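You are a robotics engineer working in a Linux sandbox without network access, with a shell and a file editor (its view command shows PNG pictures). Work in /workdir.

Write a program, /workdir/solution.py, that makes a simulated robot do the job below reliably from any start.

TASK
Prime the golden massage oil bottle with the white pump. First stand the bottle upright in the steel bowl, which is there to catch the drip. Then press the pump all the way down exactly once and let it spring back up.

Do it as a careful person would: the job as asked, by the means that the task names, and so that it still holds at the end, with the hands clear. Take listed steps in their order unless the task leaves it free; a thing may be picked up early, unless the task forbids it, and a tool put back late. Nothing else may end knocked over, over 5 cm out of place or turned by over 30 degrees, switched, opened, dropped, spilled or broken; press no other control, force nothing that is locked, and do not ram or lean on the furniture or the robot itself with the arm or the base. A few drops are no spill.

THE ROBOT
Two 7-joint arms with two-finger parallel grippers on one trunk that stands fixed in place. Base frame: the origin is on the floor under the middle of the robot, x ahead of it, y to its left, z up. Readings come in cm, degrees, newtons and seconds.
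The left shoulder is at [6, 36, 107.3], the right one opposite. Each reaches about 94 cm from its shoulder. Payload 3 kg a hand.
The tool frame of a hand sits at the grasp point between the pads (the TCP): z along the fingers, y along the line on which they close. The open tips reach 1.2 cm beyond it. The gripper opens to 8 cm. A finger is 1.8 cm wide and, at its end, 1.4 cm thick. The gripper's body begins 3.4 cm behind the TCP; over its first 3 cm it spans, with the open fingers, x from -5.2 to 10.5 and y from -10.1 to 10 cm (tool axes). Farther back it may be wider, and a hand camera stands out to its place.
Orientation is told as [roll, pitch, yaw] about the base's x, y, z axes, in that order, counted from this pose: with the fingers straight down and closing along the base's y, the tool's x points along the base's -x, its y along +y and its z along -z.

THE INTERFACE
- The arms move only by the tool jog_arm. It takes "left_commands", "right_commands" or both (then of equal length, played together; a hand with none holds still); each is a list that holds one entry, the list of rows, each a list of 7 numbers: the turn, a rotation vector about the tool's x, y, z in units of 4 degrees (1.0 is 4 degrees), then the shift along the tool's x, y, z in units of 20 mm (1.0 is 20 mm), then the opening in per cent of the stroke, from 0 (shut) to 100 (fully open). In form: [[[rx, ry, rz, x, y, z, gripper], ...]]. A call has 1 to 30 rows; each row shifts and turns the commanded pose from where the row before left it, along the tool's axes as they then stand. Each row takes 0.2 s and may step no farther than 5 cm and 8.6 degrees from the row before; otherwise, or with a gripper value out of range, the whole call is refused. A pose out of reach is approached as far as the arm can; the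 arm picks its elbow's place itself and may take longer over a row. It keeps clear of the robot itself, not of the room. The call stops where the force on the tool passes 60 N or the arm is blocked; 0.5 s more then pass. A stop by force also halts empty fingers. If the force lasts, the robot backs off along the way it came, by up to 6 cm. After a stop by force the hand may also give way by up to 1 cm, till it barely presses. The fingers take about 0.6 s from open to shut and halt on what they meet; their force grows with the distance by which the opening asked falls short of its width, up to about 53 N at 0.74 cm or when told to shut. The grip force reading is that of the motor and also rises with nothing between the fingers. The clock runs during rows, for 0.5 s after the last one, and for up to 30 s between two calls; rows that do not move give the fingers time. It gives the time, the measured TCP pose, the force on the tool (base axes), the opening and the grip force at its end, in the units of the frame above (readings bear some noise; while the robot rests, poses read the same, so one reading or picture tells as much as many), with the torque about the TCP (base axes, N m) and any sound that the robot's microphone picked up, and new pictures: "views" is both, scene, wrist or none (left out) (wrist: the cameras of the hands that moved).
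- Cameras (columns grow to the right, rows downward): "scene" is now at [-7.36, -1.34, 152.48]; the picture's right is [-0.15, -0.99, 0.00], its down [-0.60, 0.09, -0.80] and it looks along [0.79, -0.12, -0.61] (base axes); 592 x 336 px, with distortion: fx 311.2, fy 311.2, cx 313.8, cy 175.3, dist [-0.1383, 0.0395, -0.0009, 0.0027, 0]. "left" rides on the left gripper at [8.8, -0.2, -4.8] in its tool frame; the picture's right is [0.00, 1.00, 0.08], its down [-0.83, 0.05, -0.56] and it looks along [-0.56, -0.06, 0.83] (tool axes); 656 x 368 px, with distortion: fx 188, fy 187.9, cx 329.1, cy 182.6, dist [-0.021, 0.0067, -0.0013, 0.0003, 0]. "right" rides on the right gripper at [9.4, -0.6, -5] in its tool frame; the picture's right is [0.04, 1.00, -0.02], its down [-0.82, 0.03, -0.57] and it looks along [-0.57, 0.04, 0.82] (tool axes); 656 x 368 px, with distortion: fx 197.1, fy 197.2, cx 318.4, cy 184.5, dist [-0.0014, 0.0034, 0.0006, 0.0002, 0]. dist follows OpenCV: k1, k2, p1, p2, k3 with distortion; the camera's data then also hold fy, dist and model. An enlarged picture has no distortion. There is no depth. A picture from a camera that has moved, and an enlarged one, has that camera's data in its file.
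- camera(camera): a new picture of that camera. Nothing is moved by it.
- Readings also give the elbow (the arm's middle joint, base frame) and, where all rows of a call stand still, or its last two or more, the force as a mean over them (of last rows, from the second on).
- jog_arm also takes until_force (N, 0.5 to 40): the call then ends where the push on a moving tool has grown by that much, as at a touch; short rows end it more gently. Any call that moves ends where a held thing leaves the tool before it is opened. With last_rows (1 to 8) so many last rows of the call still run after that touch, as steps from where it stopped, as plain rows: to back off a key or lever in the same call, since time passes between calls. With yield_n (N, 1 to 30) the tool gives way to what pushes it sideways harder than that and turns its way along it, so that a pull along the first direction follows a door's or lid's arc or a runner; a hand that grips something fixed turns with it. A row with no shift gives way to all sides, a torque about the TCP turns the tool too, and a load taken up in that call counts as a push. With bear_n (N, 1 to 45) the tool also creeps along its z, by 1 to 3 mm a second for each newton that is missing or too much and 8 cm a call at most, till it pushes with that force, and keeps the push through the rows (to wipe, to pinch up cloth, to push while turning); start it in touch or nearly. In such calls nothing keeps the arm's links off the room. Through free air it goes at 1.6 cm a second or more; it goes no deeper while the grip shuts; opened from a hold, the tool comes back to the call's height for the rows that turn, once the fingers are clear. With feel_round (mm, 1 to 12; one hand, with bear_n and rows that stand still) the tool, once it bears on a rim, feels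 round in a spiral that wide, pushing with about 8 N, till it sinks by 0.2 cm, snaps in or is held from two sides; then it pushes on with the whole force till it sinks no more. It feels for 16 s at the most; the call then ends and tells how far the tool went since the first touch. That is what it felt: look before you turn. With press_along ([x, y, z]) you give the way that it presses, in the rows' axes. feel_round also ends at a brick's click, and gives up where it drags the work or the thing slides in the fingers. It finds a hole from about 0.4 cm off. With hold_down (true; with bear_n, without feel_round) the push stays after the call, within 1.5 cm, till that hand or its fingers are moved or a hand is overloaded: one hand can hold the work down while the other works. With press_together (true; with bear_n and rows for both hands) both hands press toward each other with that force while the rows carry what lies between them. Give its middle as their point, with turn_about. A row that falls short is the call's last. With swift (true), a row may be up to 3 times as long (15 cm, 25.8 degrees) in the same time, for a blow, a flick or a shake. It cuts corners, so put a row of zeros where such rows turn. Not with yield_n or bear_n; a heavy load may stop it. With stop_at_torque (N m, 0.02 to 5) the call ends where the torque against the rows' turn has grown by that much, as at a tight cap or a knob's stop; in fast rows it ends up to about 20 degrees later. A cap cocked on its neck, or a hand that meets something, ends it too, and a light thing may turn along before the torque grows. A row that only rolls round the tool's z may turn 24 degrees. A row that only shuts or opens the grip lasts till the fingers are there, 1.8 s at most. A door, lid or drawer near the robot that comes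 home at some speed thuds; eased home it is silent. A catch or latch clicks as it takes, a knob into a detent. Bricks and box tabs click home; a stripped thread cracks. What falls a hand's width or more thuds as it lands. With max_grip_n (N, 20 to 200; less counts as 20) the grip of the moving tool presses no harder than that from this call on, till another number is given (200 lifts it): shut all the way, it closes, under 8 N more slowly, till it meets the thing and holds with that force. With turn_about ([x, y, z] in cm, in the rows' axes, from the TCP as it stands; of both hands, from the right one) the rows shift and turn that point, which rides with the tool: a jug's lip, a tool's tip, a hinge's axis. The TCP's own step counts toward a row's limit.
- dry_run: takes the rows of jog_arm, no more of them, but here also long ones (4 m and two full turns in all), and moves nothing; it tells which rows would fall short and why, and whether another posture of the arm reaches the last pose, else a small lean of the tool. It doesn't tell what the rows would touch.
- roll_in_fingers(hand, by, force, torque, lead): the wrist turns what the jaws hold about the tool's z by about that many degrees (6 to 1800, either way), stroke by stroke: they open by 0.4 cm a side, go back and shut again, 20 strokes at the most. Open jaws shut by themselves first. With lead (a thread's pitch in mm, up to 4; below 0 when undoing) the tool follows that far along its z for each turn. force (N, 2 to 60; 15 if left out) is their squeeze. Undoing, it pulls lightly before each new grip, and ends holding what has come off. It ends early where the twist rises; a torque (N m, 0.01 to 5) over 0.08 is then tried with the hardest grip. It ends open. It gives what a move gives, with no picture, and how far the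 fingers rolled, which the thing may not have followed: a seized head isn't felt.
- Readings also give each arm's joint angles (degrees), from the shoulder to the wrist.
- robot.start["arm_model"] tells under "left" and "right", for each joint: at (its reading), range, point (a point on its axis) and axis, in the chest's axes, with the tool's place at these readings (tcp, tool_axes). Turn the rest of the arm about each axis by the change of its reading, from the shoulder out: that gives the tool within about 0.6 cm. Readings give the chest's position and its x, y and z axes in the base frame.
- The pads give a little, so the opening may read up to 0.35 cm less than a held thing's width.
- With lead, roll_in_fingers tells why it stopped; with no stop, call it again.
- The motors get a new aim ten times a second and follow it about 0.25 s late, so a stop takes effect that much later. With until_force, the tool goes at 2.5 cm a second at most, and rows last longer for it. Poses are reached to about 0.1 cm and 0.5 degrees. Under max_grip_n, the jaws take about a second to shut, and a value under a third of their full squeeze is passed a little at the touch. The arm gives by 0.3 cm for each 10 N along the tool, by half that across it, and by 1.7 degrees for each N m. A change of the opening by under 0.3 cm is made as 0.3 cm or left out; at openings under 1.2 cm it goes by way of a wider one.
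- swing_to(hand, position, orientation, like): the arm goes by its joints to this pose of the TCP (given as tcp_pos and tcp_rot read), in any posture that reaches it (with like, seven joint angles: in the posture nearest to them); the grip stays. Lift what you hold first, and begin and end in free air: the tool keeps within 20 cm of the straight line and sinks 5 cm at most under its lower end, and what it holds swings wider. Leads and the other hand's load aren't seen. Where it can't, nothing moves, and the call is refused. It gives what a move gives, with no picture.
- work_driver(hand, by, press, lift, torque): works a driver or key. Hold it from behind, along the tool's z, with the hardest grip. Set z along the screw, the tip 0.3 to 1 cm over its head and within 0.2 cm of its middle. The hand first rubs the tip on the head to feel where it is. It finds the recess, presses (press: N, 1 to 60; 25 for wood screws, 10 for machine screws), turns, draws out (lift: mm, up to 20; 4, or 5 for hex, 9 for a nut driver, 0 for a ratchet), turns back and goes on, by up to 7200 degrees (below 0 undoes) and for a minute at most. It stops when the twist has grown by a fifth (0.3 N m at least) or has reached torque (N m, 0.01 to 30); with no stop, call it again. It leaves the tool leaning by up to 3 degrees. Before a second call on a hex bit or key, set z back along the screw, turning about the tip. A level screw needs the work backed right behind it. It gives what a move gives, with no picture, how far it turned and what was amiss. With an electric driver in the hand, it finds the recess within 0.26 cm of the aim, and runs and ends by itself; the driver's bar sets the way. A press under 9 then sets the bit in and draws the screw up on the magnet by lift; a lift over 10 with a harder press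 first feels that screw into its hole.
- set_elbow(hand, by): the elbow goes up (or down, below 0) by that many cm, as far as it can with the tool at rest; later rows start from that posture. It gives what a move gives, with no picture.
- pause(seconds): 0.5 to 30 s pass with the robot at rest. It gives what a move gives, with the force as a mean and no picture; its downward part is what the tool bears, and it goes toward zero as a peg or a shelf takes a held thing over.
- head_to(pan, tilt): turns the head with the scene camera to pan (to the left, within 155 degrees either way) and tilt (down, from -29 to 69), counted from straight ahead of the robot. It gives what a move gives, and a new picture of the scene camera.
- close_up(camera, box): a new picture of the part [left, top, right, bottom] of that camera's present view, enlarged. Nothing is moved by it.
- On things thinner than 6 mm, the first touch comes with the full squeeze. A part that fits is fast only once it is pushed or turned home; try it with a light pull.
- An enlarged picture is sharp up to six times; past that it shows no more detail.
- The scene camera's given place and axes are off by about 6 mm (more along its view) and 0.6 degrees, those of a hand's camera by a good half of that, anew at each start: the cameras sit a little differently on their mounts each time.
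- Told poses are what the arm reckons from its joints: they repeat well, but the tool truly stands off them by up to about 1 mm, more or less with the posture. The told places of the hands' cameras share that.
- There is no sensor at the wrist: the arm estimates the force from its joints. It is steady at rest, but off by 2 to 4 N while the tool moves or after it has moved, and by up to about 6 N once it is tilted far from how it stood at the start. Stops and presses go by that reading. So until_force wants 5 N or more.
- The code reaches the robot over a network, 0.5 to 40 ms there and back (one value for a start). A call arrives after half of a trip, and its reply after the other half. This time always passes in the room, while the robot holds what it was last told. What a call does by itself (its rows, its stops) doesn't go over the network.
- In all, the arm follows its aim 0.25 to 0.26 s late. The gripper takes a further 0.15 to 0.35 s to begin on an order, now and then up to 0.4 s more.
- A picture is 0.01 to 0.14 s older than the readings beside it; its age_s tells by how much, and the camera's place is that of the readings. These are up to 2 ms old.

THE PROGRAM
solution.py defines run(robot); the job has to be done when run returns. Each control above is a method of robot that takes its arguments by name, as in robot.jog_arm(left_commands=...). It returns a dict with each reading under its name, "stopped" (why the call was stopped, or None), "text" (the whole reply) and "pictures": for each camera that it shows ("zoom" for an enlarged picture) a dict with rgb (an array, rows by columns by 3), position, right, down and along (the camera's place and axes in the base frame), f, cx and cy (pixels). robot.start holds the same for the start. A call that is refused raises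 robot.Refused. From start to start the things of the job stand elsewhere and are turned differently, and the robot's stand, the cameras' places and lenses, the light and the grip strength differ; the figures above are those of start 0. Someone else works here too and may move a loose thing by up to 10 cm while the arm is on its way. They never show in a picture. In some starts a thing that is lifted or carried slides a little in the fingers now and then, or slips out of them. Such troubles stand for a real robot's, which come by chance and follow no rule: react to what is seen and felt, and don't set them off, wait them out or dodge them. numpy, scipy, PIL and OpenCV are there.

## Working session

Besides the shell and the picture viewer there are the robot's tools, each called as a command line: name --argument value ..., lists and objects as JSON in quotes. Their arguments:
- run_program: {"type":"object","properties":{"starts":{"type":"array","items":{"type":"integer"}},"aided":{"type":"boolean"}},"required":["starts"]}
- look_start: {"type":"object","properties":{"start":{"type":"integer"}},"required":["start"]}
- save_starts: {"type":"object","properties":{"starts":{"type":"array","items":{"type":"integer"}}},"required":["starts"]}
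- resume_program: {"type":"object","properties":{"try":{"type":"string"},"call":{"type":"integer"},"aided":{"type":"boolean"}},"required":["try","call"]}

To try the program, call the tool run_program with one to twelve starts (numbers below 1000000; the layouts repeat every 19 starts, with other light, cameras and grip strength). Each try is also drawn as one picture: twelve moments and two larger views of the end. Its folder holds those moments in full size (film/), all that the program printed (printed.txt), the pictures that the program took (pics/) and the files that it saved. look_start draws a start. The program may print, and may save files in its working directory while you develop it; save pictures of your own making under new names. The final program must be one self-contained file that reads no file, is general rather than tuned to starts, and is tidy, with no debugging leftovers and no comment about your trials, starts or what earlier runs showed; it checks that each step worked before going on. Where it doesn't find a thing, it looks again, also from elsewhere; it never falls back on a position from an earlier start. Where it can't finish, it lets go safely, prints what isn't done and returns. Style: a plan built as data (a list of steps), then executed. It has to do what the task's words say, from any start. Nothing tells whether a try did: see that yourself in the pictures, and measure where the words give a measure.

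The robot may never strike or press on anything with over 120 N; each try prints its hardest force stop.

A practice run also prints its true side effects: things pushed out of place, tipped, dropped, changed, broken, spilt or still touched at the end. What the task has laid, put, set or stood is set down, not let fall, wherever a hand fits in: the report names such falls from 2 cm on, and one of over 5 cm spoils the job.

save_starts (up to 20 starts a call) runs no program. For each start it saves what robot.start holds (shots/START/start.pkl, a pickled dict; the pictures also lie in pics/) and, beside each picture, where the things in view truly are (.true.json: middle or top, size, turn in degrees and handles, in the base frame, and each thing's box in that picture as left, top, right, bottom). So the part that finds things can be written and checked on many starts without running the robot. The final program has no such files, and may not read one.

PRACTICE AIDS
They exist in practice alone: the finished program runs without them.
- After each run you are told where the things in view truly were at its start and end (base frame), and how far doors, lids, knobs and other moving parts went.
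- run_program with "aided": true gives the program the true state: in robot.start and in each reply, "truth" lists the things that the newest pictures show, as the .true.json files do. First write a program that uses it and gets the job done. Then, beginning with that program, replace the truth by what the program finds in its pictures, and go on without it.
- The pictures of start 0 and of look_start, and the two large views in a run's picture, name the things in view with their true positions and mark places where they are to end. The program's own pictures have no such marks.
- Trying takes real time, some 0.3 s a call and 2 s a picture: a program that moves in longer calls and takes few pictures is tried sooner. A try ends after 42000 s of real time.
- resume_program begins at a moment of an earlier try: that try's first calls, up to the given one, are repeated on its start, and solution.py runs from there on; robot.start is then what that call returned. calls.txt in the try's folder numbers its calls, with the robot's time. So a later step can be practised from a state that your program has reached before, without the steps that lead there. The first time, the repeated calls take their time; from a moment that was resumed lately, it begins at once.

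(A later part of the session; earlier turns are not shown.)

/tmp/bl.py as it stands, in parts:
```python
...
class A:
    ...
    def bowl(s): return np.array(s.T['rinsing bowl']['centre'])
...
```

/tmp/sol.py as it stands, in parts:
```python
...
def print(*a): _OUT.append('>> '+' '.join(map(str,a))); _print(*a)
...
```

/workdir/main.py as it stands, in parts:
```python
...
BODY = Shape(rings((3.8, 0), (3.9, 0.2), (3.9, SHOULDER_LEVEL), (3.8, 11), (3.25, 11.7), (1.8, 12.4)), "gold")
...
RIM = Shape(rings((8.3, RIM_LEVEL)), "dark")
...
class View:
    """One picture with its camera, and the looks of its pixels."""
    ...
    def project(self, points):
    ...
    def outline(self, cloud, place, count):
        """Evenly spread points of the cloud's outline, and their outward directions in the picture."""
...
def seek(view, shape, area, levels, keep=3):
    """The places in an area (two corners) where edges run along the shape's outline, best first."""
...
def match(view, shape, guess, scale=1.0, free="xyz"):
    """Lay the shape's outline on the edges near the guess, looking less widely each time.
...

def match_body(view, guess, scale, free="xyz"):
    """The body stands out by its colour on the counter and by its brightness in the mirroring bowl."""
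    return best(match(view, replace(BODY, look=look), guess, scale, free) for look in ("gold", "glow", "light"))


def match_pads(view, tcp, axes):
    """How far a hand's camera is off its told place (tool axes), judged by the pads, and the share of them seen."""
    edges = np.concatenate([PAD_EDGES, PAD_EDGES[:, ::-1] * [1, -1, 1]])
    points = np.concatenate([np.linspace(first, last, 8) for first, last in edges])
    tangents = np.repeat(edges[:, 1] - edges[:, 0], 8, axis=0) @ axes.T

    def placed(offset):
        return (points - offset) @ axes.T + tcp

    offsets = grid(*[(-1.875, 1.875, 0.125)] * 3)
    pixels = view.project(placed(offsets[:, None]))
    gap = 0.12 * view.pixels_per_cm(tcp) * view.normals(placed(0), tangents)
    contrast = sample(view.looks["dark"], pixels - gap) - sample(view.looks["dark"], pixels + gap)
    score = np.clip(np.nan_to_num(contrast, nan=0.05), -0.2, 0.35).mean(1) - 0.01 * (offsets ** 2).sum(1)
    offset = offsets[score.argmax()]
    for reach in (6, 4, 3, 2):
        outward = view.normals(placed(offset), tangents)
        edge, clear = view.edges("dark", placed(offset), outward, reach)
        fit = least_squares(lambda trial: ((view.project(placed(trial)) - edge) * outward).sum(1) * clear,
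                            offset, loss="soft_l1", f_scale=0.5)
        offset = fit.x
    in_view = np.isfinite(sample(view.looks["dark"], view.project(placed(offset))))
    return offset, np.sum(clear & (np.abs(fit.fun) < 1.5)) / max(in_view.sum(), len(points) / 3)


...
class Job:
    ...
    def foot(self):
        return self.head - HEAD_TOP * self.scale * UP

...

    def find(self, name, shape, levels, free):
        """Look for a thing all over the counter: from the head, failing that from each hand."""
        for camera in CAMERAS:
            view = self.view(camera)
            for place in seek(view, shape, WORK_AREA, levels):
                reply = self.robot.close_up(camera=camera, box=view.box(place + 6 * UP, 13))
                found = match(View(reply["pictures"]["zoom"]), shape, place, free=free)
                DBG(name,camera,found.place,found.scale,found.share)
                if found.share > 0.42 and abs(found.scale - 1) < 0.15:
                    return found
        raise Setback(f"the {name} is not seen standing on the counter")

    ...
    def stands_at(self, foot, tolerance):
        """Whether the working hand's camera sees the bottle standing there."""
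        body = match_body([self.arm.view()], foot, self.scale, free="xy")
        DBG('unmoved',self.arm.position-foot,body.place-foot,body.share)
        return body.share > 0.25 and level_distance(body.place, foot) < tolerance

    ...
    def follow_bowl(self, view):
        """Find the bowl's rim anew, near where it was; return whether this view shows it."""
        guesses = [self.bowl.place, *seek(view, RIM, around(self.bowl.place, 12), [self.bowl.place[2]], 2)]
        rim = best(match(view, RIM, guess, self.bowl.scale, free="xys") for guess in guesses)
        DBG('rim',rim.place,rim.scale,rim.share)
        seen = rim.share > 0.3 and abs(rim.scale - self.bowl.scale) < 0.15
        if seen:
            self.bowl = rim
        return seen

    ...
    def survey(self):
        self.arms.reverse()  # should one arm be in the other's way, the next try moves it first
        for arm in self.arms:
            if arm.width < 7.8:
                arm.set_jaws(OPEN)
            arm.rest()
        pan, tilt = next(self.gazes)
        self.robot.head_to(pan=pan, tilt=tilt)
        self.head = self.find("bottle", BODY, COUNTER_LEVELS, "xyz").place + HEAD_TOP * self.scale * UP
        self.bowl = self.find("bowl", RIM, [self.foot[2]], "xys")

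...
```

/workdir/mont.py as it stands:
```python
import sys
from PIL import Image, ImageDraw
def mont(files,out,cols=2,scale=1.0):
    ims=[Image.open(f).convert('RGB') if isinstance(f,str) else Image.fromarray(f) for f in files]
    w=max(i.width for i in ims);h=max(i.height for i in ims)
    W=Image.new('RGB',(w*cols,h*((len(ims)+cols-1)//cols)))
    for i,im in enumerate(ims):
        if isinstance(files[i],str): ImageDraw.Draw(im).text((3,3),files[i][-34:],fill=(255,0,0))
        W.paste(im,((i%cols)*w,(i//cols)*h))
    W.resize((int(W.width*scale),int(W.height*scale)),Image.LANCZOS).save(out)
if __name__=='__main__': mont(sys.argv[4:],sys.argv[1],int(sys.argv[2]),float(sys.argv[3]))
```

run_program --starts '[117,118,120,122]' --aided true

```text
start 117: the program ran to its end; ended at 24 s after 19 calls; force stops 0; side effects: none; picture: runs/019_start117/film.png
truly, at the start (base frame, cm): massage oil bottle middle [81.5, 3.1, 97.0], turned 56.0 degrees; rinsing bowl middle [79.3, -11.9, 93.7], turned 108.0 degrees; massage oil pump middle [82.1, 2.7, 107.0], slid to -0.0 (shut 0.0, open 1.3)
truly, at the end (base frame, cm): massage oil bottle middle [81.5, 3.1, 97.0], turned 56.0 degrees; rinsing bowl middle [79.3, -11.9, 93.7], turned 108.0 degrees; massage oil pump middle [82.1, 2.7, 107.0], slid to -0.0 (shut 0.0, open 1.3); massage stone middle [74.2, -40.7, 91.6], turned 102.0 degrees; massage stone middle [74.9, -48.2, 91.5], turned 109.0 degrees; massage stone middle [73.6, -32.6, 91.4], turned 99.0 degrees; stone tray middle [74.6, -44.5, 90.8], turned 94.0 degrees; measuring jug middle [74.6, 17.3, 97.4], turned -31.0 degrees; massage stone middle [75.4, -56.3, 91.5], turned 92.0 degrees
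truly, parts that move: massage oil pump slides from 0 (shut) to 13 (open) mm: -0 at the start, -0 to -0 on the way, -0 at the end
scene [82.72 3.64 89.40] [80.43 -11.51 89.40] 1.016
right [81.82 3.30 89.51] [79.55 -11.65 89.51] 0.999
Could not left: the bottle is not seen standing on the counter.

start 118: the program ran to its end; ended at 22 s after 19 calls; force stops 0; side effects: none; picture: runs/019_start118/film.png
truly, at the start (base frame, cm): massage oil bottle middle [78.1, 6.6, 96.9], turned 32.0 degrees; rinsing bowl middle [76.8, -9.7, 93.6], turned 114.0 degrees; massage oil pump middle [78.5, 6.0, 106.9], slid to -0.0 (shut 0.0, open 1.3); measuring jug middle [71.4, 25.3, 97.3], turned -69.0 degrees
truly, at the end (base frame, cm): massage oil bottle middle [78.1, 6.6, 96.9], turned 32.0 degrees; rinsing bowl middle [76.8, -9.7, 93.6], turned 114.0 degrees; massage oil pump middle [78.5, 6.0, 106.9], slid to -0.0 (shut 0.0, open 1.3); measuring jug middle [71.4, 25.3, 97.3], turned -69.0 degrees; massage stone middle [72.8, -36.2, 91.5], turned 113.0 degrees; massage stone middle [70.1, -28.5, 91.3], turned 112.0 degrees; massage stone middle [75.0, -43.4, 91.4], turned 122.0 degrees; stone tray middle [73.8, -39.8, 90.7], turned 107.0 degrees; massage stone middle [77.3, -51.1, 91.4], turned 105.0 degrees
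truly, parts that move: massage oil pump slides from 0 (shut) to 13 (open) mm: -0 at the start, -0 to -0 on the way, -0 at the end
scene [76.74 6.56 89.30] [75.67 -9.74 89.30] 1.000
Could not right: the bottle is not seen standing on the counter.
left [78.00 6.12 90.28] [76.76 -10.21 90.28] 1.004

start 120: the program ran to its end; ended at 22 s after 19 calls; force stops 0; side effects: none; picture: runs/019_start120/film.png
truly, at the start (base frame, cm): massage oil bottle middle [80.7, 14.4, 97.0], turned -104.0 degrees; rinsing bowl middle [73.3, -3.6, 93.7], turned -7.0 degrees; massage oil pump middle [80.1, 14.5, 107.1], slid to -0.0 (shut 0.0, open 1.3); measuring jug middle [69.9, 27.5, 97.4], turned -71.0 degrees
truly, at the end (base frame, cm): massage oil bottle middle [80.7, 14.4, 97.0], turned -104.0 degrees; rinsing bowl middle [73.3, -3.6, 93.7], turned -7.0 degrees; massage oil pump middle [80.1, 14.5, 107.1], slid to -0.0 (shut 0.0, open 1.3); measuring jug middle [69.9, 27.5, 97.4], turned -71.0 degrees; massage stone middle [77.4, -37.6, 91.6], turned 112.0 degrees; massage stone middle [78.3, -45.6, 91.6], turned 95.0 degrees; massage stone middle [76.3, -30.0, 91.6], turned 105.0 degrees; stone tray middle [76.8, -33.8, 90.9], turned 97.0 degrees
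truly, parts that move: massage oil pump slides from 0 (shut) to 13 (open) mm: -0 at the start, -0 to -0 on the way, -0 at the end
scene [82.86 13.32 89.32] [75.05 -4.62 89.32] 1.012
Could not right: the bottle is not seen standing on the counter.
Could not left: the bottle is not seen standing on the counter.

start 122: the program ran to its end; ended at 21 s after 19 calls; force stops 0; side effects: none; picture: runs/019_start122/film.png
truly, at the start (base frame, cm): massage oil bottle middle [76.2, -1.3, 97.6], turned 160.0 degrees; rinsing bowl middle [68.5, -16.3, 94.3], turned -115.0 degrees; massage oil pump middle [76.4, -0.7, 107.6], slid to -0.0 (shut 0.0, open 1.3); massage stone middle [66.6, -35.3, 92.0], turned 86.0 degrees; massage stone middle [65.6, -43.3, 92.3], turned 87.0 degrees; stone tray middle [64.9, -47.0, 91.5], turned 81.0 degrees; massage stone middle [64.4, -50.8, 92.2], turned 96.0 degrees; stone heater dial middle [74.1, -51.2, 94.8], turned to 0.0 degrees (shut 0.0, open 140.0); paraffin bath power switch middle [84.0, -17.6, 95.0], turned to -7.0 degrees (shut -7.0, open 7.0)
truly, at the end (base frame, cm): massage oil bottle middle [76.2, -1.3, 97.6], turned 160.0 degrees; rinsing bowl middle [68.5, -16.3, 94.3], turned -115.0 degrees; massage oil pump middle [76.4, -0.7, 107.6], slid to -0.0 (shut 0.0, open 1.3); massage stone middle [65.6, -43.3, 92.3], turned 87.0 degrees; massage stone middle [64.4, -50.8, 92.2], turned 96.0 degrees; stone tray middle [64.9, -47.0, 91.5], turned 81.0 degrees; massage stone middle [66.6, -35.3, 92.0], turned 86.0 degrees; massage stone middle [63.1, -58.7, 92.2], turned 79.0 degrees; stone heater dial middle [74.1, -51.2, 94.8], turned to 0.0 degrees (shut 0.0, open 140.0); measuring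 jug middle [74.9, 16.5, 98.0], turned -91.0 degrees
truly, parts that move: massage oil pump slides from 0 (shut) to 13 (open) mm: -0 at the start, -0 to -0 on the way, -0 at the end; stone heater dial turns from 0 (shut) to 140 (open) degrees: 0 at the start, 0 to 0 on the way, 0 at the end; paraffin bath power switch turns from -7 (shut) to 7 (open) degrees: -7 at the start, -7 to -7 on the way, -7 at the end
scene [76.56 -0.50 90.87] [68.64 -15.58 90.87] 1.009
Could not right: the bottle is not seen standing on the counter.
Could not left: the bottle is not seen standing on the counter.
```

```bash
cd /workdir && sed -i 's/match_body(\[self.arm.view()\], /match_body(self.arm.view(), /' main.py && grep -hE '^(bottle|bowl)' runs/019_*/out.txt && python - <<'E'
import pickle,numpy as np
from mont import mont
ims=[]
for s in (117,120,122):
    L=pickle.load(open(f'runs/019_start{s}/log.pkl','rb'))
    seen=set()
    for e in L:
        if not e['zoom'] and e['cam'] in('left','right') and e['cam'] not in seen: seen.add(e['cam']); ims.append(e['pic']['rgb'])
mont(ims,'pics/m_rest.png',2,1.0)
E
```

```text
bottle scene [82.72 3.64 89.40] 1.000 0.68
bowl scene [80.43 -11.51 89.40] 1.016 0.75
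bottle right [81.82 3.30 89.51] 1.000 0.53
bowl right [79.55 -11.65 89.51] 0.999 0.58
bottle left [81.05 2.91 90.43] 1.000 0.31
bottle left [93.03 -16.57 73.95] 1.000 0.32
bottle left [76.56 -55.83 74.45] 1.000 0.09
bottle scene [76.74 6.56 89.30] 1.000 0.84
bowl scene [75.67 -9.74 89.30] 1.000 0.68
bottle right [78.48 6.48 89.99] 1.000 0.40
bottle right [85.48 21.09 80.34] 1.000 0.37
bottle right [78.03 5.77 99.93] 1.000 0.23
bottle left [78.00 6.12 90.28] 1.000 0.52
bowl left [76.76 -10.21 90.28] 1.004 0.76
bottle scene [82.86 13.32 89.32] 1.000 0.62
bowl scene [75.05 -4.62 89.32] 1.012 0.73
bottle right [80.54 13.11 90.72] 1.000 0.41
bottle right [96.20 39.68 73.81] 1.000 0.39
bottle right [51.35 43.44 64.15] 1.000 0.10
bottle left [81.73 14.08 89.96] 1.000 0.36
bottle left [54.72 -3.69 86.55] 1.000 0.12
bottle left [54.61 -0.15 85.04] 1.000 0.07
bottle scene [76.56 -0.50 90.87] 1.000 0.78
bowl scene [68.64 -15.58 90.87] 1.009 0.68
bottle right [79.45 4.51 87.40] 1.000 0.36
bottle right [88.06 17.11 76.87] 1.000 0.38
bottle right [55.82 19.42 81.32] 1.000 0.31
bottle left [76.23 -1.86 91.38] 1.000 0.38
bottle left [45.71 -32.73 75.14] 1.000 0.17
bottle left [47.08 -0.73 93.11] 1.000 0.11
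```

View /workdir/pics/m_rest.png

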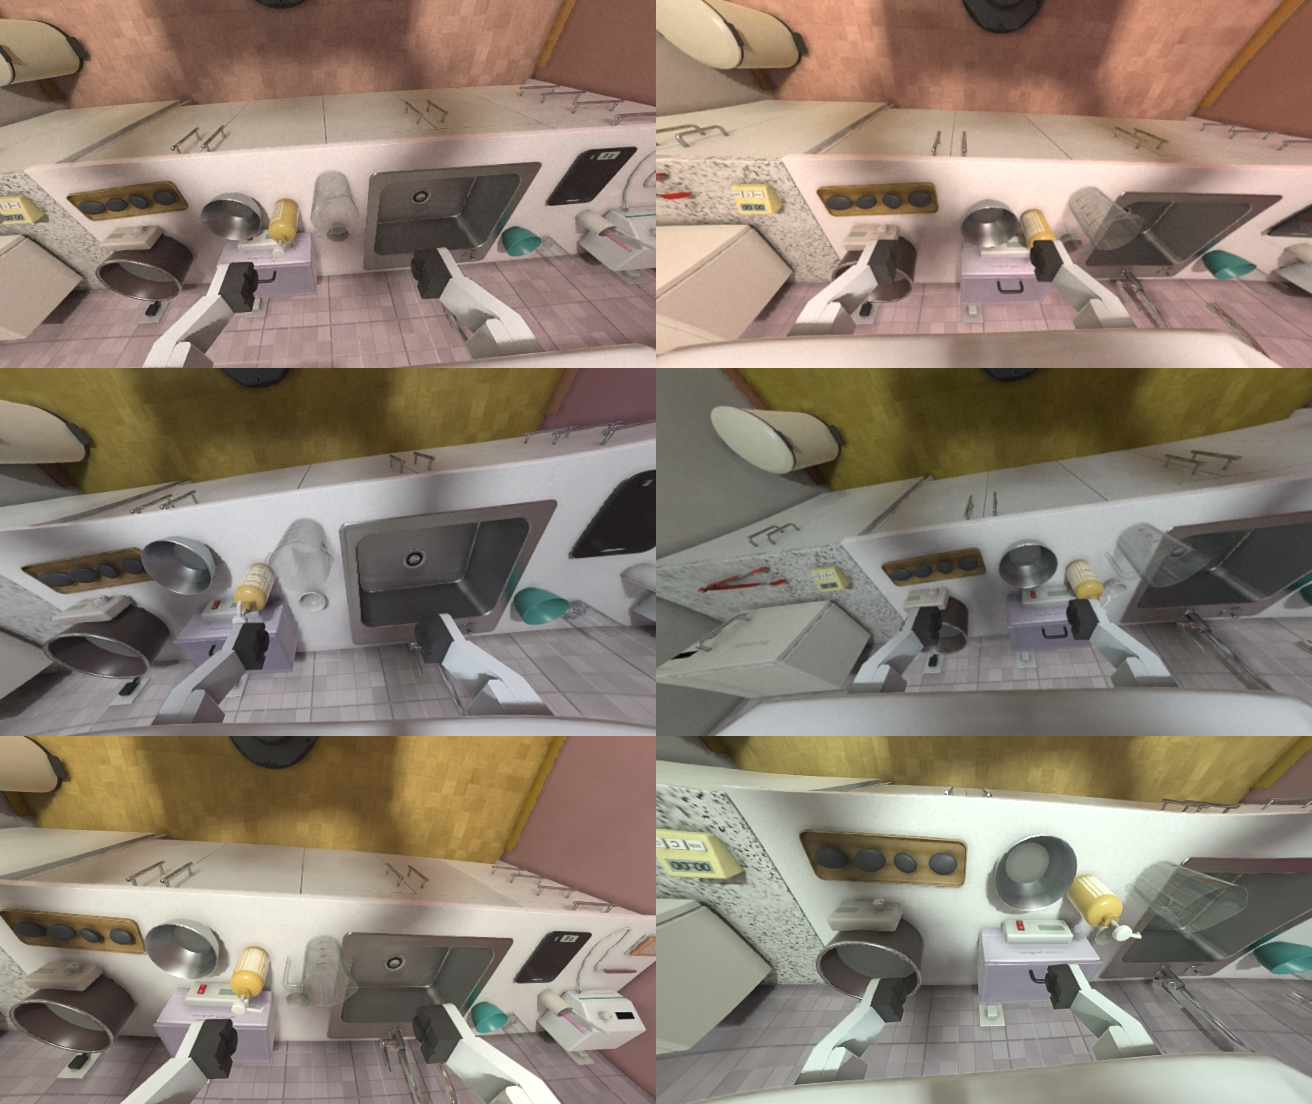

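```bash
cd /workdir && cat > t8.py <<'E'
import pickle,numpy as np,cv2,sys
import main as M
from mont import mont
ims=[]
for s in (117,118,120,122):
    L=pickle.load(open(f'runs/019_start{s}/log.pkl','rb'))
    i=0
    done=set()
    for i,e in enumerate(L):
        if not e['zoom'] and i+1<len(L) and L[i+1]['zoom'] and e['cam'] not in done:
            done.add(e['cam'])
            v=M.View(e['pic']); pl=M.seek(v,M.BODY,M.WORK_AREA,M.COUNTER_LEVELS)
            for k,p in enumerate(pl):
                if i+1+k<len(L) and all(L[i+1+j]['zoom'] for j in range(k+1)):
                    z=M.View(L[i+1+k]['pic'])
                    r=[M.match(z,M.replace(M.BODY,look=l),p) for l in('gold','glow','light')]
                    r2=M.match(z,M.BODY,r[0].place)
                    print(s,e['cam'],k,p,[round(x.share,2) for x in r],round(r2.share,2),r2.place.round(1))
                    if k==0 and e['cam']!='scene':
                        im=L[i+1]['pic']['rgb'].copy(); pts,_=z.outline(M.BODY.cloud,r[0].place,60)
                        for q in z.project(pts+r[0].place): cv2.circle(im,tuple(int(a) for a in q),1,(255,0,0),-1)
                        ims.append(im)
mont(ims,'pics/m_rest2.png',3,0.66)
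E
python t8.py
```

```text
117 scene 0 [82.   3.5 90. ] [np.float64(0.68), np.float64(0.48), np.float64(0.1)] 0.68 [82.7  3.6 89.4]
117 right 0 [81.5  3.  90. ] [np.float64(0.52), np.float64(0.42), np.float64(0.32)] 0.52 [81.8  3.3 89.5]
117 left 0 [81.5  2.5 90. ] [np.float64(0.31), np.float64(0.39), np.float64(0.42)] 0.29 [81.1  2.9 90.4]
117 left 1 [ 92. -15.  75.] [np.float64(0.32), np.float64(0.28), np.float64(0.32)] 0.31 [ 93.  -16.5  74. ]
117 left 2 [ 76.5 -55.5  75. ] [np.float64(0.09), 0.0, np.float64(0.11)] 0.13 [ 77.8 -61.1  71. ]
118 scene 0 [75.5  6.5 90. ] [np.float64(0.84), np.float64(0.8), np.float64(0.3)] 0.84 [76.7  6.6 89.3]
118 right 0 [78.5  6.5 90. ] [np.float64(0.4), np.float64(0.66), np.float64(0.39)] 0.4 [78.5  6.5 90. ]
118 right 1 [85.5 22.  80. ] [np.float64(0.37), np.float64(0.44), np.float64(0.36)] 0.37 [85.5 21.1 80.3]
118 right 2 [81.5 12.  95. ] [np.float64(0.23), np.float64(0.22), np.float64(0.07)] 0.23 [78.   5.8 99.9]
118 left 0 [78.  6. 90.] [np.float64(0.52), np.float64(0.7), np.float64(0.58)] 0.51 [78.   6.1 90.3]
120 scene 0 [82.  13.5 90. ] [np.float64(0.62), np.float64(0.75), np.float64(0.38)] 0.62 [82.9 13.3 89.3]
120 right 0 [81. 14. 90.] [np.float64(0.41), np.float64(0.48), np.float64(0.24)] 0.41 [80.5 13.1 90.7]
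120 right 1 [95.5 38.5 75. ] [np.float64(0.39), np.float64(0.4), np.float64(0.38)] 0.42 [96.2 39.6 73.8]
120 right 2 [51.  27.5 75. ] [np.float64(0.1), 0.0, np.float64(0.17)] 0.12 [51.3 46.9 61.8]
120 left 0 [81.5 14.5 90. ] [np.float64(0.36), np.float64(0.38), np.float64(0.45)] 0.36 [81.7 14.1 90. ]
120 left 1 [55. -6. 85.] [np.float64(0.12), 0.0, 0.0] 0.12 [54.7 -3.7 86.6]
120 left 2 [55.5 -6.  80. ] [np.float64(0.08), 0.0, np.float64(0.28)] 0.1 [53.6  7.5 91.1]
122 scene 0 [77.5 -0.5 90. ] [np.float64(0.78), np.float64(0.72), np.float64(0.34)] 0.78 [76.6 -0.5 90.9]
122 right 0 [77.5  1.  90. ] [np.float64(0.36), np.float64(0.49), np.float64(0.37)] 0.38 [79.5  4.5 87.4]
122 right 1 [89.5 18.5 75. ] [np.float64(0.38), np.float64(0.31), np.float64(0.31)] 0.38 [88.1 17.1 76.9]
122 right 2 [57. 29. 75.] [np.float64(0.31), np.float64(0.12), np.float64(0.11)] 0.34 [54.6  8.3 88.7]
122 left 0 [77. -3. 90.] [np.float64(0.38), np.float64(0.57), np.float64(0.49)] 0.38 [76.2 -1.9 91.4]
122 left 1 [ 46. -31.  75.] [np.float64(0.18), 0.0, 0.0] 0.18 [ 45.7 -32.7  74.8]
122 left 2 [ 47. -13.  85.] [np.float64(0.11), 0.0, 0.0] 0.1 [47.3  0.5 93.9]
```

View /workdir/pics/m_rest2.png

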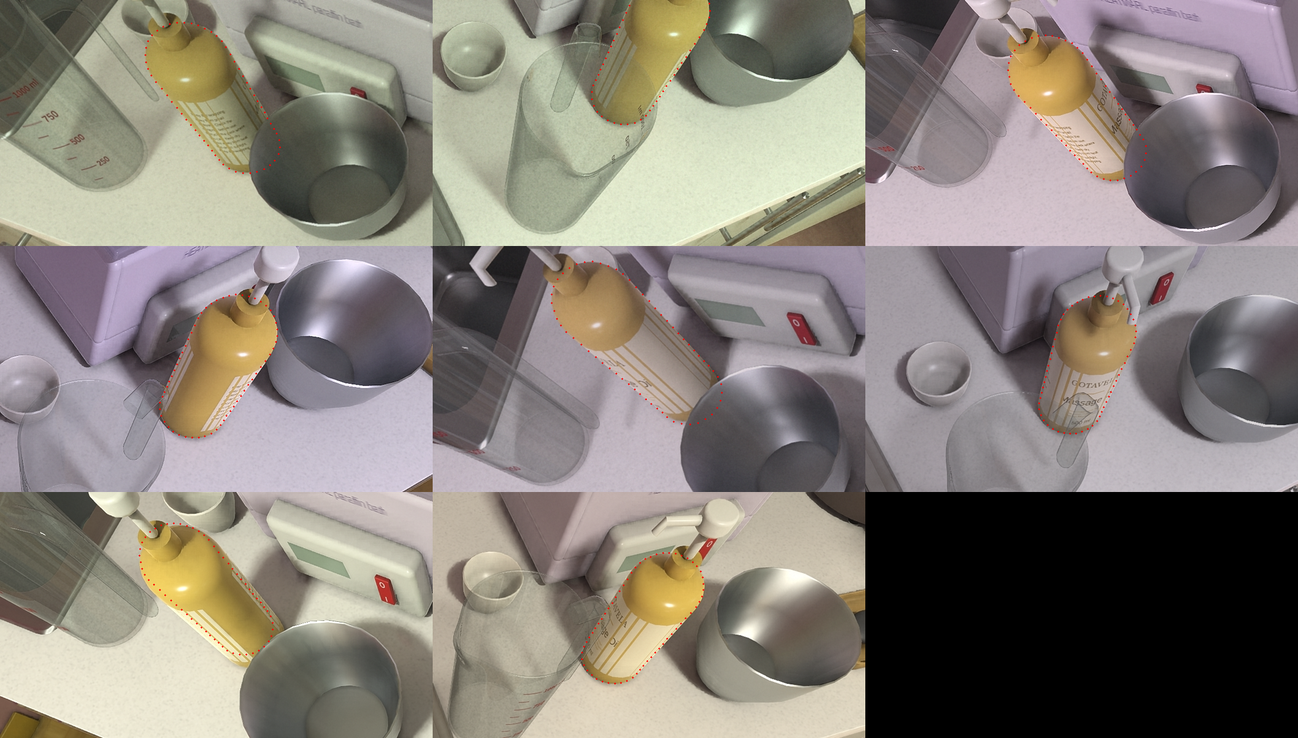

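```bash
cd /workdir && python - <<'E'
s=open('main.py').read()
s=s.replace('def match_body(view, guess, scale, free="xyz"):','def match_body(view, guess, scale=1.0, free="xyz"):')
s=s.replace('''def match_pads(view''','''def match_rim(view, guess, scale=1.0):
    """The bowl stands on the counter, so its height is known and its size is left free."""
    return match(view, RIM, guess, scale, free="xys")


def match_pads(view''')
s=s.replace('def find(self, name, shape, levels, free):','def find(self, name, shape, levels, matcher):')
s=s.replace('match(View(reply["pictures"]["zoom"]), shape, place, free=free)','matcher(View(reply["pictures"]["zoom"]), place)')
s=s.replace('COUNTER_LEVELS, "xyz")','COUNTER_LEVELS, match_body)').replace('[self.foot[2]], "xys")','[self.foot[2]], match_rim)')
s=s.replace('match(view, RIM, guess, self.bowl.scale, free="xys") for','match_rim(view, guess, self.bowl.scale) for')
open('main.py','w').write(s)
E
cat > t9.py <<'E'
import pickle,numpy as np,glob
import main as M
R=[]
for f in sorted(glob.glob('runs/01[3489]_*/log.pkl')):
    L=pickle.load(open(f,'rb'))
    for i,e in enumerate(L):
        if not e['zoom'] and L[i+1]['zoom'] and e['cam']=='scene':
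            v=M.View(e['pic']); p=M.seek(v,M.BODY,M.WORK_AREA,M.COUNTER_LEVELS)[0]; z=M.View(L[i+1]['pic'])
            b=e['T']['massage oil bottle']; t=np.array([*b['centre'][:2],b['foot_top_z'][0]])
            a=M.match(z,M.BODY,p); c=M.match_body(z,p)
            R.append([*(a.place-t),a.share,*(c.place-t),c.share]); break
R=np.array(R); print(len(R)); np.set_printoptions(precision=2,suppress=True); print(R.min(0)); print(R.max(0)); print(R.std(0))
E
python t9.py
```

```text
28
[-1.54 -1.08 -1.37  0.55 -1.97 -1.14 -1.24  0.57]
[2.16 1.66 1.21 0.84 1.66 1.66 1.36 0.91]
[0.9  0.61 0.68 0.08 0.93 0.62 0.69 0.08]
```

```bash
cd /workdir && cat main.py devlog.py > solution.py && python -c "import solution"
```

```text
(no output)
```

run_program --starts '[2000,2001,2002,2003,2004,2005,2006,2007,2008,2009,2010,2011]'

```text
start 2000: the program ran to its end; ended at 135 s after 108 calls; force stops 0; side effects: none; picture: runs/020_start2000/film.png
truly, at the start (base frame, cm): massage oil bottle middle [78.2, 5.5, 97.9], turned 177.0 degrees; rinsing bowl middle [68.1, -10.2, 94.6], turned 164.0 degrees; massage oil pump middle [78.2, 6.2, 108.0], slid to -0.0 (shut 0.0, open 1.3); massage stone middle [70.8, -27.9, 92.4], turned 100.0 degrees; massage stone middle [71.8, -35.9, 92.6], turned 100.0 degrees; measuring jug middle [70.3, 23.4, 98.3], turned -32.0 degrees
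truly, at the end (base frame, cm): massage oil bottle middle [68.1, -10.1, 98.4], turned 155.0 degrees; rinsing bowl middle [68.1, -10.2, 94.6], turned 164.0 degrees; massage oil pump middle [68.4, -9.5, 108.5], slid to -0.0 (shut 0.0, open 1.3); measuring jug middle [70.3, 23.4, 98.3], turned -32.0 degrees; massage stone middle [72.3, -43.4, 92.6], turned 109.0 degrees; massage stone middle [71.8, -35.9, 92.6], turned 100.0 degrees; stone tray middle [71.9, -39.7, 91.8], turned 94.0 degrees; massage stone middle [72.8, -51.4, 92.6], turned 92.0 degrees; massage stone middle [70.8, -27.9, 92.4], turned 100.0 degrees; stone heater dial middle [81.7, -43.1, 95.1], turned to 0.0 degrees (shut 0.0, open 140.0)
truly, parts that move: massage oil pump slides from 0 (shut) to 13 (open) mm: -0 at the start, -0 to 13 on the way, -0 at the end; stone heater dial turns from 0 (shut) to 140 (open) degrees: 0 at the start, 0 to 0 on the way, 0 at the end; paraffin bath lid turns from 0 (shut) to 92 (open) degrees: -0 at the start, -0 to -0 on the way, -0 at the end; paraffin bath power switch turns from -7 (shut) to 7 (open) degrees: -7 at the start, -7 to -7 on the way, -7 at the end
Done: the bottle stands in the bowl, and its pump was pressed once and is up again.

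start 2001: the program ran to its end; ended at 147 s after 134 calls; force stops 0; side effects: none; picture: runs/020_start2001/film.png
truly, at the start (base frame, cm): massage oil bottle middle [80.7, 14.4, 97.0], turned -104.0 degrees; rinsing bowl middle [73.3, -3.6, 93.7], turned -7.0 degrees; massage oil pump middle [80.1, 14.5, 107.1], slid to -0.0 (shut 0.0, open 1.3); measuring jug middle [69.9, 27.5, 97.4], turned -71.0 degrees; massage stone middle [75.2, -22.1, 91.4], turned 102.0 degrees
truly, at the end (base frame, cm): massage oil bottle middle [73.3, -3.6, 97.5], turned -119.0 degrees; rinsing bowl middle [73.3, -3.6, 93.7], turned -7.0 degrees; massage oil pump middle [72.7, -3.2, 107.6], slid to -0.0 (shut 0.0, open 1.3); measuring jug middle [69.9, 27.5, 97.4], turned -71.0 degrees; massage stone middle [77.4, -37.6, 91.6], turned 112.0 degrees; massage stone middle [78.3, -45.6, 91.6], turned 95.0 degrees; massage stone middle [76.3, -30.0, 91.6], turned 105.0 degrees; stone tray middle [76.8, -33.8, 90.9], turned 97.0 degrees
truly, parts that move: massage oil pump slides from 0 (shut) to 13 (open) mm: -0 at the start, -0 to 13 on the way, -0 at the end; paraffin bath lid turns from 0 (shut) to 92 (open) degrees: -0 at the start, -0 to -0 on the way, -0 at the end; paraffin bath power switch turns from -7 (shut) to 7 (open) degrees: -7 at the start, -7 to -7 on the way, -7 at the end; stone heater dial turns from 0 (shut) to 140 (open) degrees: 0 at the start, 0 to 0 on the way, 0 at the end
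Could not grip the stem of the pump: the bottle has been moved.
Done: the bottle stands in the bowl, and its pump was pressed once and is up again.

start 2002: the program ran to its end; ended at 130 s after 112 calls; force stops 0; side effects: none; picture: runs/020_start2002/film.png
truly, at the start (base frame, cm): massage oil bottle middle [76.0, 13.0, 98.1], turned -158.0 degrees; rinsing bowl middle [73.2, -2.4, 94.8], turned 109.0 degrees; massage oil pump middle [75.8, 13.6, 108.2], slid to -0.0 (shut 0.0, open 1.3); massage stone middle [64.6, -22.1, 92.6], turned 108.0 degrees; massage stone middle [66.5, -29.9, 92.7], turned 110.0 degrees; stone tray middle [67.3, -33.7, 92.0], turned 102.0 degrees
truly, at the end (base frame, cm): massage oil bottle middle [73.3, -2.3, 98.6], turned -131.0 degrees; rinsing bowl middle [73.2, -2.5, 94.8], turned 109.0 degrees; massage oil pump middle [72.8, -1.9, 108.7], slid to -0.0 (shut 0.0, open 1.3); measuring jug middle [68.5, 24.9, 98.5], turned -110.0 degrees; massage stone middle [68.2, -37.3, 92.8], turned 117.0 degrees; massage stone middle [69.8, -45.2, 92.7], turned 100.0 degrees; massage stone middle [66.5, -29.9, 92.7], turned 110.0 degrees; stone tray middle [67.3, -33.7, 92.0], turned 102.0 degrees; massage stone middle [64.6, -22.1, 92.6], turned 108.0 degrees; stone heater dial middle [79.6, -34.3, 95.3], turned to 0.0 degrees (shut 0.0, open 140.0); treatment timer minute key middle [69.1, -66.7, 93.8], slid to -0.0 (shut 0.0, open 0.2)
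truly, parts that move: massage oil pump slides from 0 (shut) to 13 (open) mm: -0 at the start, -0 to 13 on the way, -0 at the end; stone heater dial turns from 0 (shut) to 140 (open) degrees: 0 at the start, 0 to 0 on the way, 0 at the end; treatment timer minute key slides from 0 (shut) to 2 (open) mm: -0 at the start, -0 to -0 on the way, -0 at the end; paraffin bath lid turns from 0 (shut) to 92 (open) degrees: -0 at the start, -0 to -0 on the way, -0 at the end; paraffin bath power switch turns from -7 (shut) to 7 (open) degrees: -7 at the start, -7 to -7 on the way, -7 at the end
Done: the bottle stands in the bowl, and its pump was pressed once and is up again.

start 2003: the program ran to its end; ended at 143 s after 127 calls; force stops 0; side effects: none; picture: runs/020_start2003/film.png
truly, at the start (base frame, cm): massage oil bottle middle [76.2, -1.3, 97.6], turned 160.0 degrees; rinsing bowl middle [68.5, -16.3, 94.3], turned -115.0 degrees; massage oil pump middle [76.4, -0.7, 107.6], slid to -0.0 (shut 0.0, open 1.3); measuring jug middle [74.9, 16.5, 98.0], turned -91.0 degrees
truly, at the end (base frame, cm): massage oil bottle middle [68.5, -16.4, 98.1], turned 139.0 degrees; rinsing bowl middle [68.6, -16.4, 94.3], turned -115.0 degrees; massage oil pump middle [68.9, -15.9, 108.1], slid to -0.0 (shut 0.0, open 1.3); massage stone middle [65.6, -43.3, 92.3], turned 87.0 degrees; massage stone middle [64.4, -50.8, 92.2], turned 96.0 degrees; stone tray middle [64.9, -47.0, 91.5], turned 81.0 degrees; massage stone middle [66.6, -35.3, 92.0], turned 86.0 degrees; massage stone middle [63.1, -58.7, 92.2], turned 79.0 degrees; stone heater dial middle [74.1, -51.2, 94.8], turned to 0.0 degrees (shut 0.0, open 140.0); measuring jug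 middle [74.9, 16.5, 98.0], turned -91.0 degrees
truly, parts that move: massage oil pump slides from 0 (shut) to 13 (open) mm: -0 at the start, -0 to 13 on the way, -0 at the end; stone heater dial turns from 0 (shut) to 140 (open) degrees: 0 at the start, 0 to 0 on the way, 0 at the end; paraffin bath lid turns from 0 (shut) to 92 (open) degrees: -0 at the start, -0 to -0 on the way, -0 at the end; paraffin bath power switch turns from -7 (shut) to 7 (open) degrees: -7 at the start, -7 to -7 on the way, -7 at the end
Could not grip the stem of the pump: the bottle has been moved.
Done: the bottle stands in the bowl, and its pump was pressed once and is up again.

start 2004: the program ran to its end; ended at 138 s after 111 calls; force stops 0; side effects: none; picture: runs/020_start2004/film.png
truly, at the start (base frame, cm): massage oil bottle middle [66.0, 11.6, 97.9], turned -15.0 degrees; rinsing bowl middle [80.5, 0.0, 94.6], turned 107.0 degrees; massage oil pump middle [65.8, 11.0, 107.9], slid to -0.0 (shut 0.0, open 1.3); massage stone middle [74.2, -20.8, 92.3], turned 99.0 degrees; massage stone middle [74.9, -28.8, 92.5], turned 102.0 degrees; stone tray middle [75.2, -32.7, 91.8], turned 94.0 degrees; massage stone middle [75.5, -36.4, 92.5], turned 109.0 degrees
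truly, at the end (base frame, cm): massage oil bottle middle [80.3, 0.0, 98.4], turned 11.0 degrees; rinsing bowl middle [80.5, 0.0, 94.6], turned 107.0 degrees; massage oil pump middle [80.4, -0.6, 108.4], slid to -0.0 (shut 0.0, open 1.3); measuring jug middle [77.2, 30.4, 98.3], turned -19.0 degrees; massage stone middle [75.5, -36.4, 92.5], turned 109.0 degrees; massage stone middle [76.0, -44.4, 92.5], turned 92.0 degrees; massage stone middle [74.9, -28.8, 92.5], turned 102.0 degrees; stone tray middle [75.2, -32.7, 91.8], turned 94.0 degrees
truly, parts that move: massage oil pump slides from 0 (shut) to 13 (open) mm: -0 at the start, -0 to 13 on the way, -0 at the end; paraffin bath power switch turns from -7 (shut) to 7 (open) degrees: -7 at the start, -7 to -7 on the way, -7 at the end; paraffin bath lid turns from 0 (shut) to 92 (open) degrees: -0 at the start, -0 to -0 on the way, -0 at the end; stone heater dial turns from 0 (shut) to 140 (open) degrees: 0 at the start, 0 to 0 on the way, 0 at the end
Done: the bottle stands in the bowl, and its pump was pressed once and is up again.

start 2005: the program ran to its end; ended at 140 s after 111 calls; force stops 0; side effects: none; picture: runs/020_start2005/film.png
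truly, at the start (base frame, cm): massage oil bottle middle [75.1, 7.8, 98.1], turned 159.0 degrees; rinsing bowl middle [67.6, -9.4, 94.7], turned 90.0 degrees; massage oil pump middle [75.4, 8.4, 108.1], slid to -0.0 (shut 0.0, open 1.3); measuring jug middle [70.3, 25.3, 98.5], turned -86.0 degrees
truly, at the end (base frame, cm): massage oil bottle middle [67.6, -9.5, 98.6], turned 140.0 degrees; rinsing bowl middle [67.5, -9.4, 94.7], turned 90.0 degrees; massage oil pump middle [68.0, -9.0, 108.6], slid to -0.0 (shut 0.0, open 1.3); measuring jug middle [70.3, 25.3, 98.5], turned -86.0 degrees; massage stone middle [69.3, -38.3, 92.8], turned 101.0 degrees; massage stone middle [69.8, -45.9, 92.6], turned 109.0 degrees; stone tray middle [69.5, -42.1, 91.9], turned 95.0 degrees; massage stone middle [68.4, -30.2, 92.4], turned 100.0 degrees; massage stone middle [70.4, -53.8, 92.6], turned 92.0 degrees; stone heater dial middle [83.1, -40.9, 95.2], turned to 0.0 degrees (shut 0.0, open 140.0)
truly, parts that move: massage oil pump slides from 0 (shut) to 13 (open) mm: -0 at the start, -0 to 13 on the way, -0 at the end; stone heater dial turns from 0 (shut) to 140 (open) degrees: 0 at the start, 0 to 0 on the way, 0 at the end; paraffin bath power switch turns from -7 (shut) to 7 (open) degrees: -7 at the start, -7 to -7 on the way, -7 at the end; paraffin bath lid turns from 0 (shut) to 92 (open) degrees: -0 at the start, -0 to -0 on the way, -0 at the end
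Done: the bottle stands in the bowl, and its pump was pressed once and is up again.

start 2006: the program ran to its end; ended at 134 s after 110 calls; force stops 0; side effects: none; picture: runs/020_start2006/film.png
truly, at the start (base frame, cm): massage oil bottle middle [68.1, 0.7, 97.8], turned -1.0 degrees; rinsing bowl middle [70.5, -14.8, 94.5], turned -3.0 degrees; massage oil pump middle [68.1, 0.1, 107.9], slid to -0.0 (shut 0.0, open 1.3); measuring jug middle [73.1, 16.8, 98.2], turned -127.0 degrees
truly, at the end (base frame, cm): massage oil bottle middle [70.3, -14.9, 98.3], turned 6.0 degrees; rinsing bowl middle [70.5, -14.8, 94.5], turned -3.0 degrees; massage oil pump middle [70.4, -15.5, 108.4], slid to -0.0 (shut 0.0, open 1.3); massage stone middle [71.8, -43.4, 92.4], turned 95.0 degrees; massage stone middle [71.5, -51.0, 92.4], turned 102.0 degrees; massage stone middle [72.2, -35.3, 92.3], turned 92.0 degrees; stone tray middle [71.7, -47.2, 91.7], turned 87.0 degrees; stone heater dial middle [79.2, -46.3, 95.0], turned to 0.0 degrees (shut 0.0, open 140.0); massage stone middle [71.0, -59.0, 92.5], turned 84.0 degrees; measuring jug middle [73.1, 16.8, 98.2], turned -127.0 degrees
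truly, parts that move: massage oil pump slides from 0 (shut) to 13 (open) mm: -0 at the start, -0 to 13 on the way, -0 at the end; stone heater dial turns from 0 (shut) to 140 (open) degrees: 0 at the start, 0 to 0 on the way, 0 at the end; paraffin bath power switch turns from -7 (shut) to 7 (open) degrees: -7 at the start, -7 to -7 on the way, -7 at the end; paraffin bath lid turns from 0 (shut) to 92 (open) degrees: -0 at the start, -0 to -0 on the way, -0 at the end
Done: the bottle stands in the bowl, and its pump was pressed once and is up again.

start 2007: the program ran to its end; ended at 124 s after 107 calls; force stops 0; side effects: none; picture: runs/020_start2007/film.png
truly, at the start (base frame, cm): massage oil bottle middle [70.6, 5.1, 98.8], turned 98.0 degrees; rinsing bowl middle [75.4, -9.4, 95.5], turned -89.0 degrees; massage oil pump middle [71.2, 5.2, 108.9], slid to -0.0 (shut 0.0, open 1.3)
truly, at the end (base frame, cm): massage oil bottle middle [75.5, -9.3, 99.3], turned 92.0 degrees; rinsing bowl middle [75.4, -9.4, 95.5], turned -89.0 degrees; massage oil pump middle [76.1, -9.3, 109.4], slid to -0.0 (shut 0.0, open 1.3); massage stone middle [68.0, -46.7, 93.4], turned 99.0 degrees; massage stone middle [68.9, -39.2, 93.5], turned 90.0 degrees; stone tray middle [68.3, -42.9, 92.7], turned 84.0 degrees; massage stone middle [67.1, -54.6, 93.5], turned 82.0 degrees; massage stone middle [69.4, -31.1, 93.3], turned 89.0 degrees; measuring jug middle [77.8, 23.6, 99.2], turned -21.0 degrees; stone heater dial middle [80.3, -44.5, 96.0], turned to 0.0 degrees (shut 0.0, open 140.0)
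truly, parts that move: massage oil pump slides from 0 (shut) to 13 (open) mm: -0 at the start, -0 to 13 on the way, -0 at the end; stone heater dial turns from 0 (shut) to 140 (open) degrees: 0 at the start, 0 to 0 on the way, 0 at the end; paraffin bath power switch turns from -7 (shut) to 7 (open) degrees: -7 at the start, -7 to -7 on the way, -7 at the end; paraffin bath lid turns from 0 (shut) to 92 (open) degrees: -0 at the start, -0 to -0 on the way, -0 at the end
Done: the bottle stands in the bowl, and its pump was pressed once and is up again.

start 2008: the program ran to its end; ended at 132 s after 111 calls; force stops 0; side effects: none; picture: runs/020_start2008/film.png
truly, at the start (base frame, cm): massage oil bottle middle [80.7, -5.1, 98.4], turned 86.0 degrees; rinsing bowl middle [69.4, -20.8, 95.1], turned -9.0 degrees; massage oil pump middle [81.4, -5.2, 108.5], slid to -0.0 (shut 0.0, open 1.3)
truly, at the end (base frame, cm): massage oil bottle middle [69.4, -20.6, 98.9], turned 82.0 degrees; rinsing bowl middle [69.5, -20.7, 95.1], turned -9.0 degrees; massage oil pump middle [70.1, -20.7, 109.0], slid to -0.0 (shut 0.0, open 1.3); massage stone middle [72.3, -48.4, 93.0], turned 88.0 degrees; massage stone middle [73.2, -40.4, 92.9], turned 87.0 degrees; massage stone middle [71.1, -55.9, 93.0], turned 97.0 degrees; stone tray middle [71.6, -52.1, 92.3], turned 82.0 degrees; stone heater dial middle [80.0, -52.0, 95.6], turned to 0.0 degrees (shut 0.0, open 140.0); massage stone middle [69.9, -63.8, 93.0], turned 79.0 degrees
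truly, parts that move: massage oil pump slides from 0 (shut) to 13 (open) mm: -0 at the start, -0 to 13 on the way, -0 at the end; stone heater dial turns from 0 (shut) to 140 (open) degrees: 0 at the start, 0 to 0 on the way, 0 at the end; paraffin bath power switch turns from -7 (shut) to 7 (open) degrees: -7 at the start, -7 to -7 on the way, -7 at the end; paraffin bath lid turns from 0 (shut) to 92 (open) degrees: -0 at the start, -0 to -0 on the way, -0 at the end
Done: the bottle stands in the bowl, and its pump was pressed once and is up again.

start 2009: the program ran to its end; ended at 123 s after 104 calls; force stops 0; side effects: none; picture: runs/020_start2009/film.png
truly, at the start (base frame, cm): massage oil bottle middle [76.6, 9.4, 97.8], turned -163.0 degrees; rinsing bowl middle [79.9, -6.2, 94.5], turned 72.0 degrees; massage oil pump middle [76.5, 10.1, 107.8], slid to -0.0 (shut 0.0, open 1.3); measuring jug middle [74.1, 23.2, 98.2], turned -35.0 degrees
truly, at the end (base frame, cm): massage oil bottle middle [79.7, -5.9, 98.3], turned 162.0 degrees; rinsing bowl middle [79.9, -6.2, 94.5], turned 72.0 degrees; massage oil pump middle [79.9, -5.3, 108.3], slid to -0.0 (shut 0.0, open 1.3); massage stone middle [72.6, -39.5, 92.4], turned 110.0 degrees; measuring jug middle [74.1, 23.2, 98.2], turned -35.0 degrees; massage stone middle [73.2, -47.5, 92.3], turned 93.0 degrees; massage stone middle [71.8, -31.9, 92.3], turned 103.0 degrees; stone tray middle [72.2, -35.7, 91.6], turned 95.0 degrees; massage stone middle [71.0, -23.9, 92.2], turned 100.0 degrees
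truly, parts that move: massage oil pump slides from 0 (shut) to 13 (open) mm: -0 at the start, -0 to 13 on the way, -0 at the end; paraffin bath power switch turns from -7 (shut) to 7 (open) degrees: -7 at the start, -7 to -7 on the way, -7 at the end; paraffin bath lid turns from 0 (shut) to 92 (open) degrees: -0 at the start, -0 to -0 on the way, -0 at the end; stone heater dial turns from 0 (shut) to 140 (open) degrees: 0 at the start, 0 to 0 on the way, 0 at the end
Done: the bottle stands in the bowl, and its pump was pressed once and is up again.

start 2010: the program ran to its end; ended at 128 s after 107 calls; force stops 0; side effects: none; picture: runs/020_start2010/film.png
truly, at the start (base frame, cm): massage oil bottle middle [67.5, -1.3, 98.6], turned -4.0 degrees; rinsing bowl middle [76.8, -15.2, 95.2], turned 66.0 degrees; massage oil pump middle [67.5, -1.9, 108.6], slid to -0.0 (shut 0.0, open 1.3)
truly, at the end (base frame, cm): massage oil bottle middle [76.5, -15.2, 99.1], turned -62.0 degrees; rinsing bowl middle [76.8, -15.2, 95.2], turned 66.0 degrees; massage oil pump middle [76.0, -15.5, 109.1], slid to -0.0 (shut 0.0, open 1.3); massage stone middle [64.0, -41.8, 93.2], turned 89.0 degrees; massage stone middle [63.0, -49.3, 93.2], turned 98.0 degrees; stone tray middle [63.4, -45.6, 92.4], turned 83.0 degrees; massage stone middle [64.7, -33.7, 93.0], turned 88.0 degrees; massage stone middle [62.0, -57.3, 93.1], turned 81.0 degrees; stone heater dial middle [77.7, -47.8, 95.7], turned to 0.0 degrees (shut 0.0, open 140.0)
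truly, parts that move: massage oil pump slides from 0 (shut) to 13 (open) mm: -0 at the start, -0 to 13 on the way, -0 at the end; stone heater dial turns from 0 (shut) to 140 (open) degrees: 0 at the start, 0 to 0 on the way, 0 at the end; paraffin bath power switch turns from -7 (shut) to 7 (open) degrees: -7 at the start, -7 to -7 on the way, -7 at the end; paraffin bath lid turns from 0 (shut) to 92 (open) degrees: -0 at the start, -0 to -0 on the way, -0 at the end
Done: the bottle stands in the bowl, and its pump was pressed once and is up again.

start 2011: the program ran to its end; ended at 131 s after 104 calls; force stops 0; side effects: none; picture: runs/020_start2011/film.png
truly, at the start (base frame, cm): massage oil bottle middle [65.4, 13.1, 98.7], turned -163.0 degrees; rinsing bowl middle [65.9, -3.5, 95.4], turned 165.0 degrees; massage oil pump middle [65.2, 13.7, 108.7], slid to -0.0 (shut 0.0, open 1.3); measuring jug middle [68.9, 28.6, 99.1], turned -83.0 degrees
truly, at the end (base frame, cm): massage oil bottle middle [65.9, -3.5, 99.2], turned 165.0 degrees; rinsing bowl middle [66.1, -3.5, 95.4], turned 165.0 degrees; massage oil pump middle [66.0, -2.8, 109.2], slid to -0.0 (shut 0.0, open 1.3); measuring jug middle [68.9, 28.6, 99.1], turned -83.0 degrees; massage stone middle [69.0, -44.4, 93.4], turned 86.0 degrees; massage stone middle [69.3, -36.4, 93.2], turned 103.0 degrees; stone tray middle [69.3, -32.6, 92.6], turned 89.0 degrees; massage stone middle [69.6, -28.9, 93.4], turned 94.0 degrees; stone heater dial middle [77.5, -34.6, 95.9], turned to 0.0 degrees (shut 0.0, open 140.0); massage stone middle [69.4, -20.8, 93.2], turned 94.0 degrees; treatment timer minute key middle [67.0, -67.0, 94.3], slid to -0.0 (shut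 0.0, open 0.2); treatment timer clear key middle [67.1, -69.7, 94.3], slid to -0.0 (shut 0.0, open 0.2)
truly, parts that move: massage oil pump slides from 0 (shut) to 13 (open) mm: -0 at the start, -0 to 13 on the way, -0 at the end; stone heater dial turns from 0 (shut) to 140 (open) degrees: 0 at the start, 0 to 0 on the way, 0 at the end; treatment timer minute key slides from 0 (shut) to 2 (open) mm: -0 at the start, -0 to -0 on the way, -0 at the end; treatment timer clear key slides from 0 (shut) to 2 (open) mm: -0 at the start, -0 to -0 on the way, -0 at the end; paraffin bath power switch turns from -7 (shut) to 7 (open) degrees: -7 at the start, -7 to -7 on the way, -7 at the end; paraffin bath lid turns from 0 (shut) to 92 (open) degrees: -0 at the start, -0 to -0 on the way, -0 at the end
Done: the bottle stands in the bowl, and its pump was pressed once and is up again.
```

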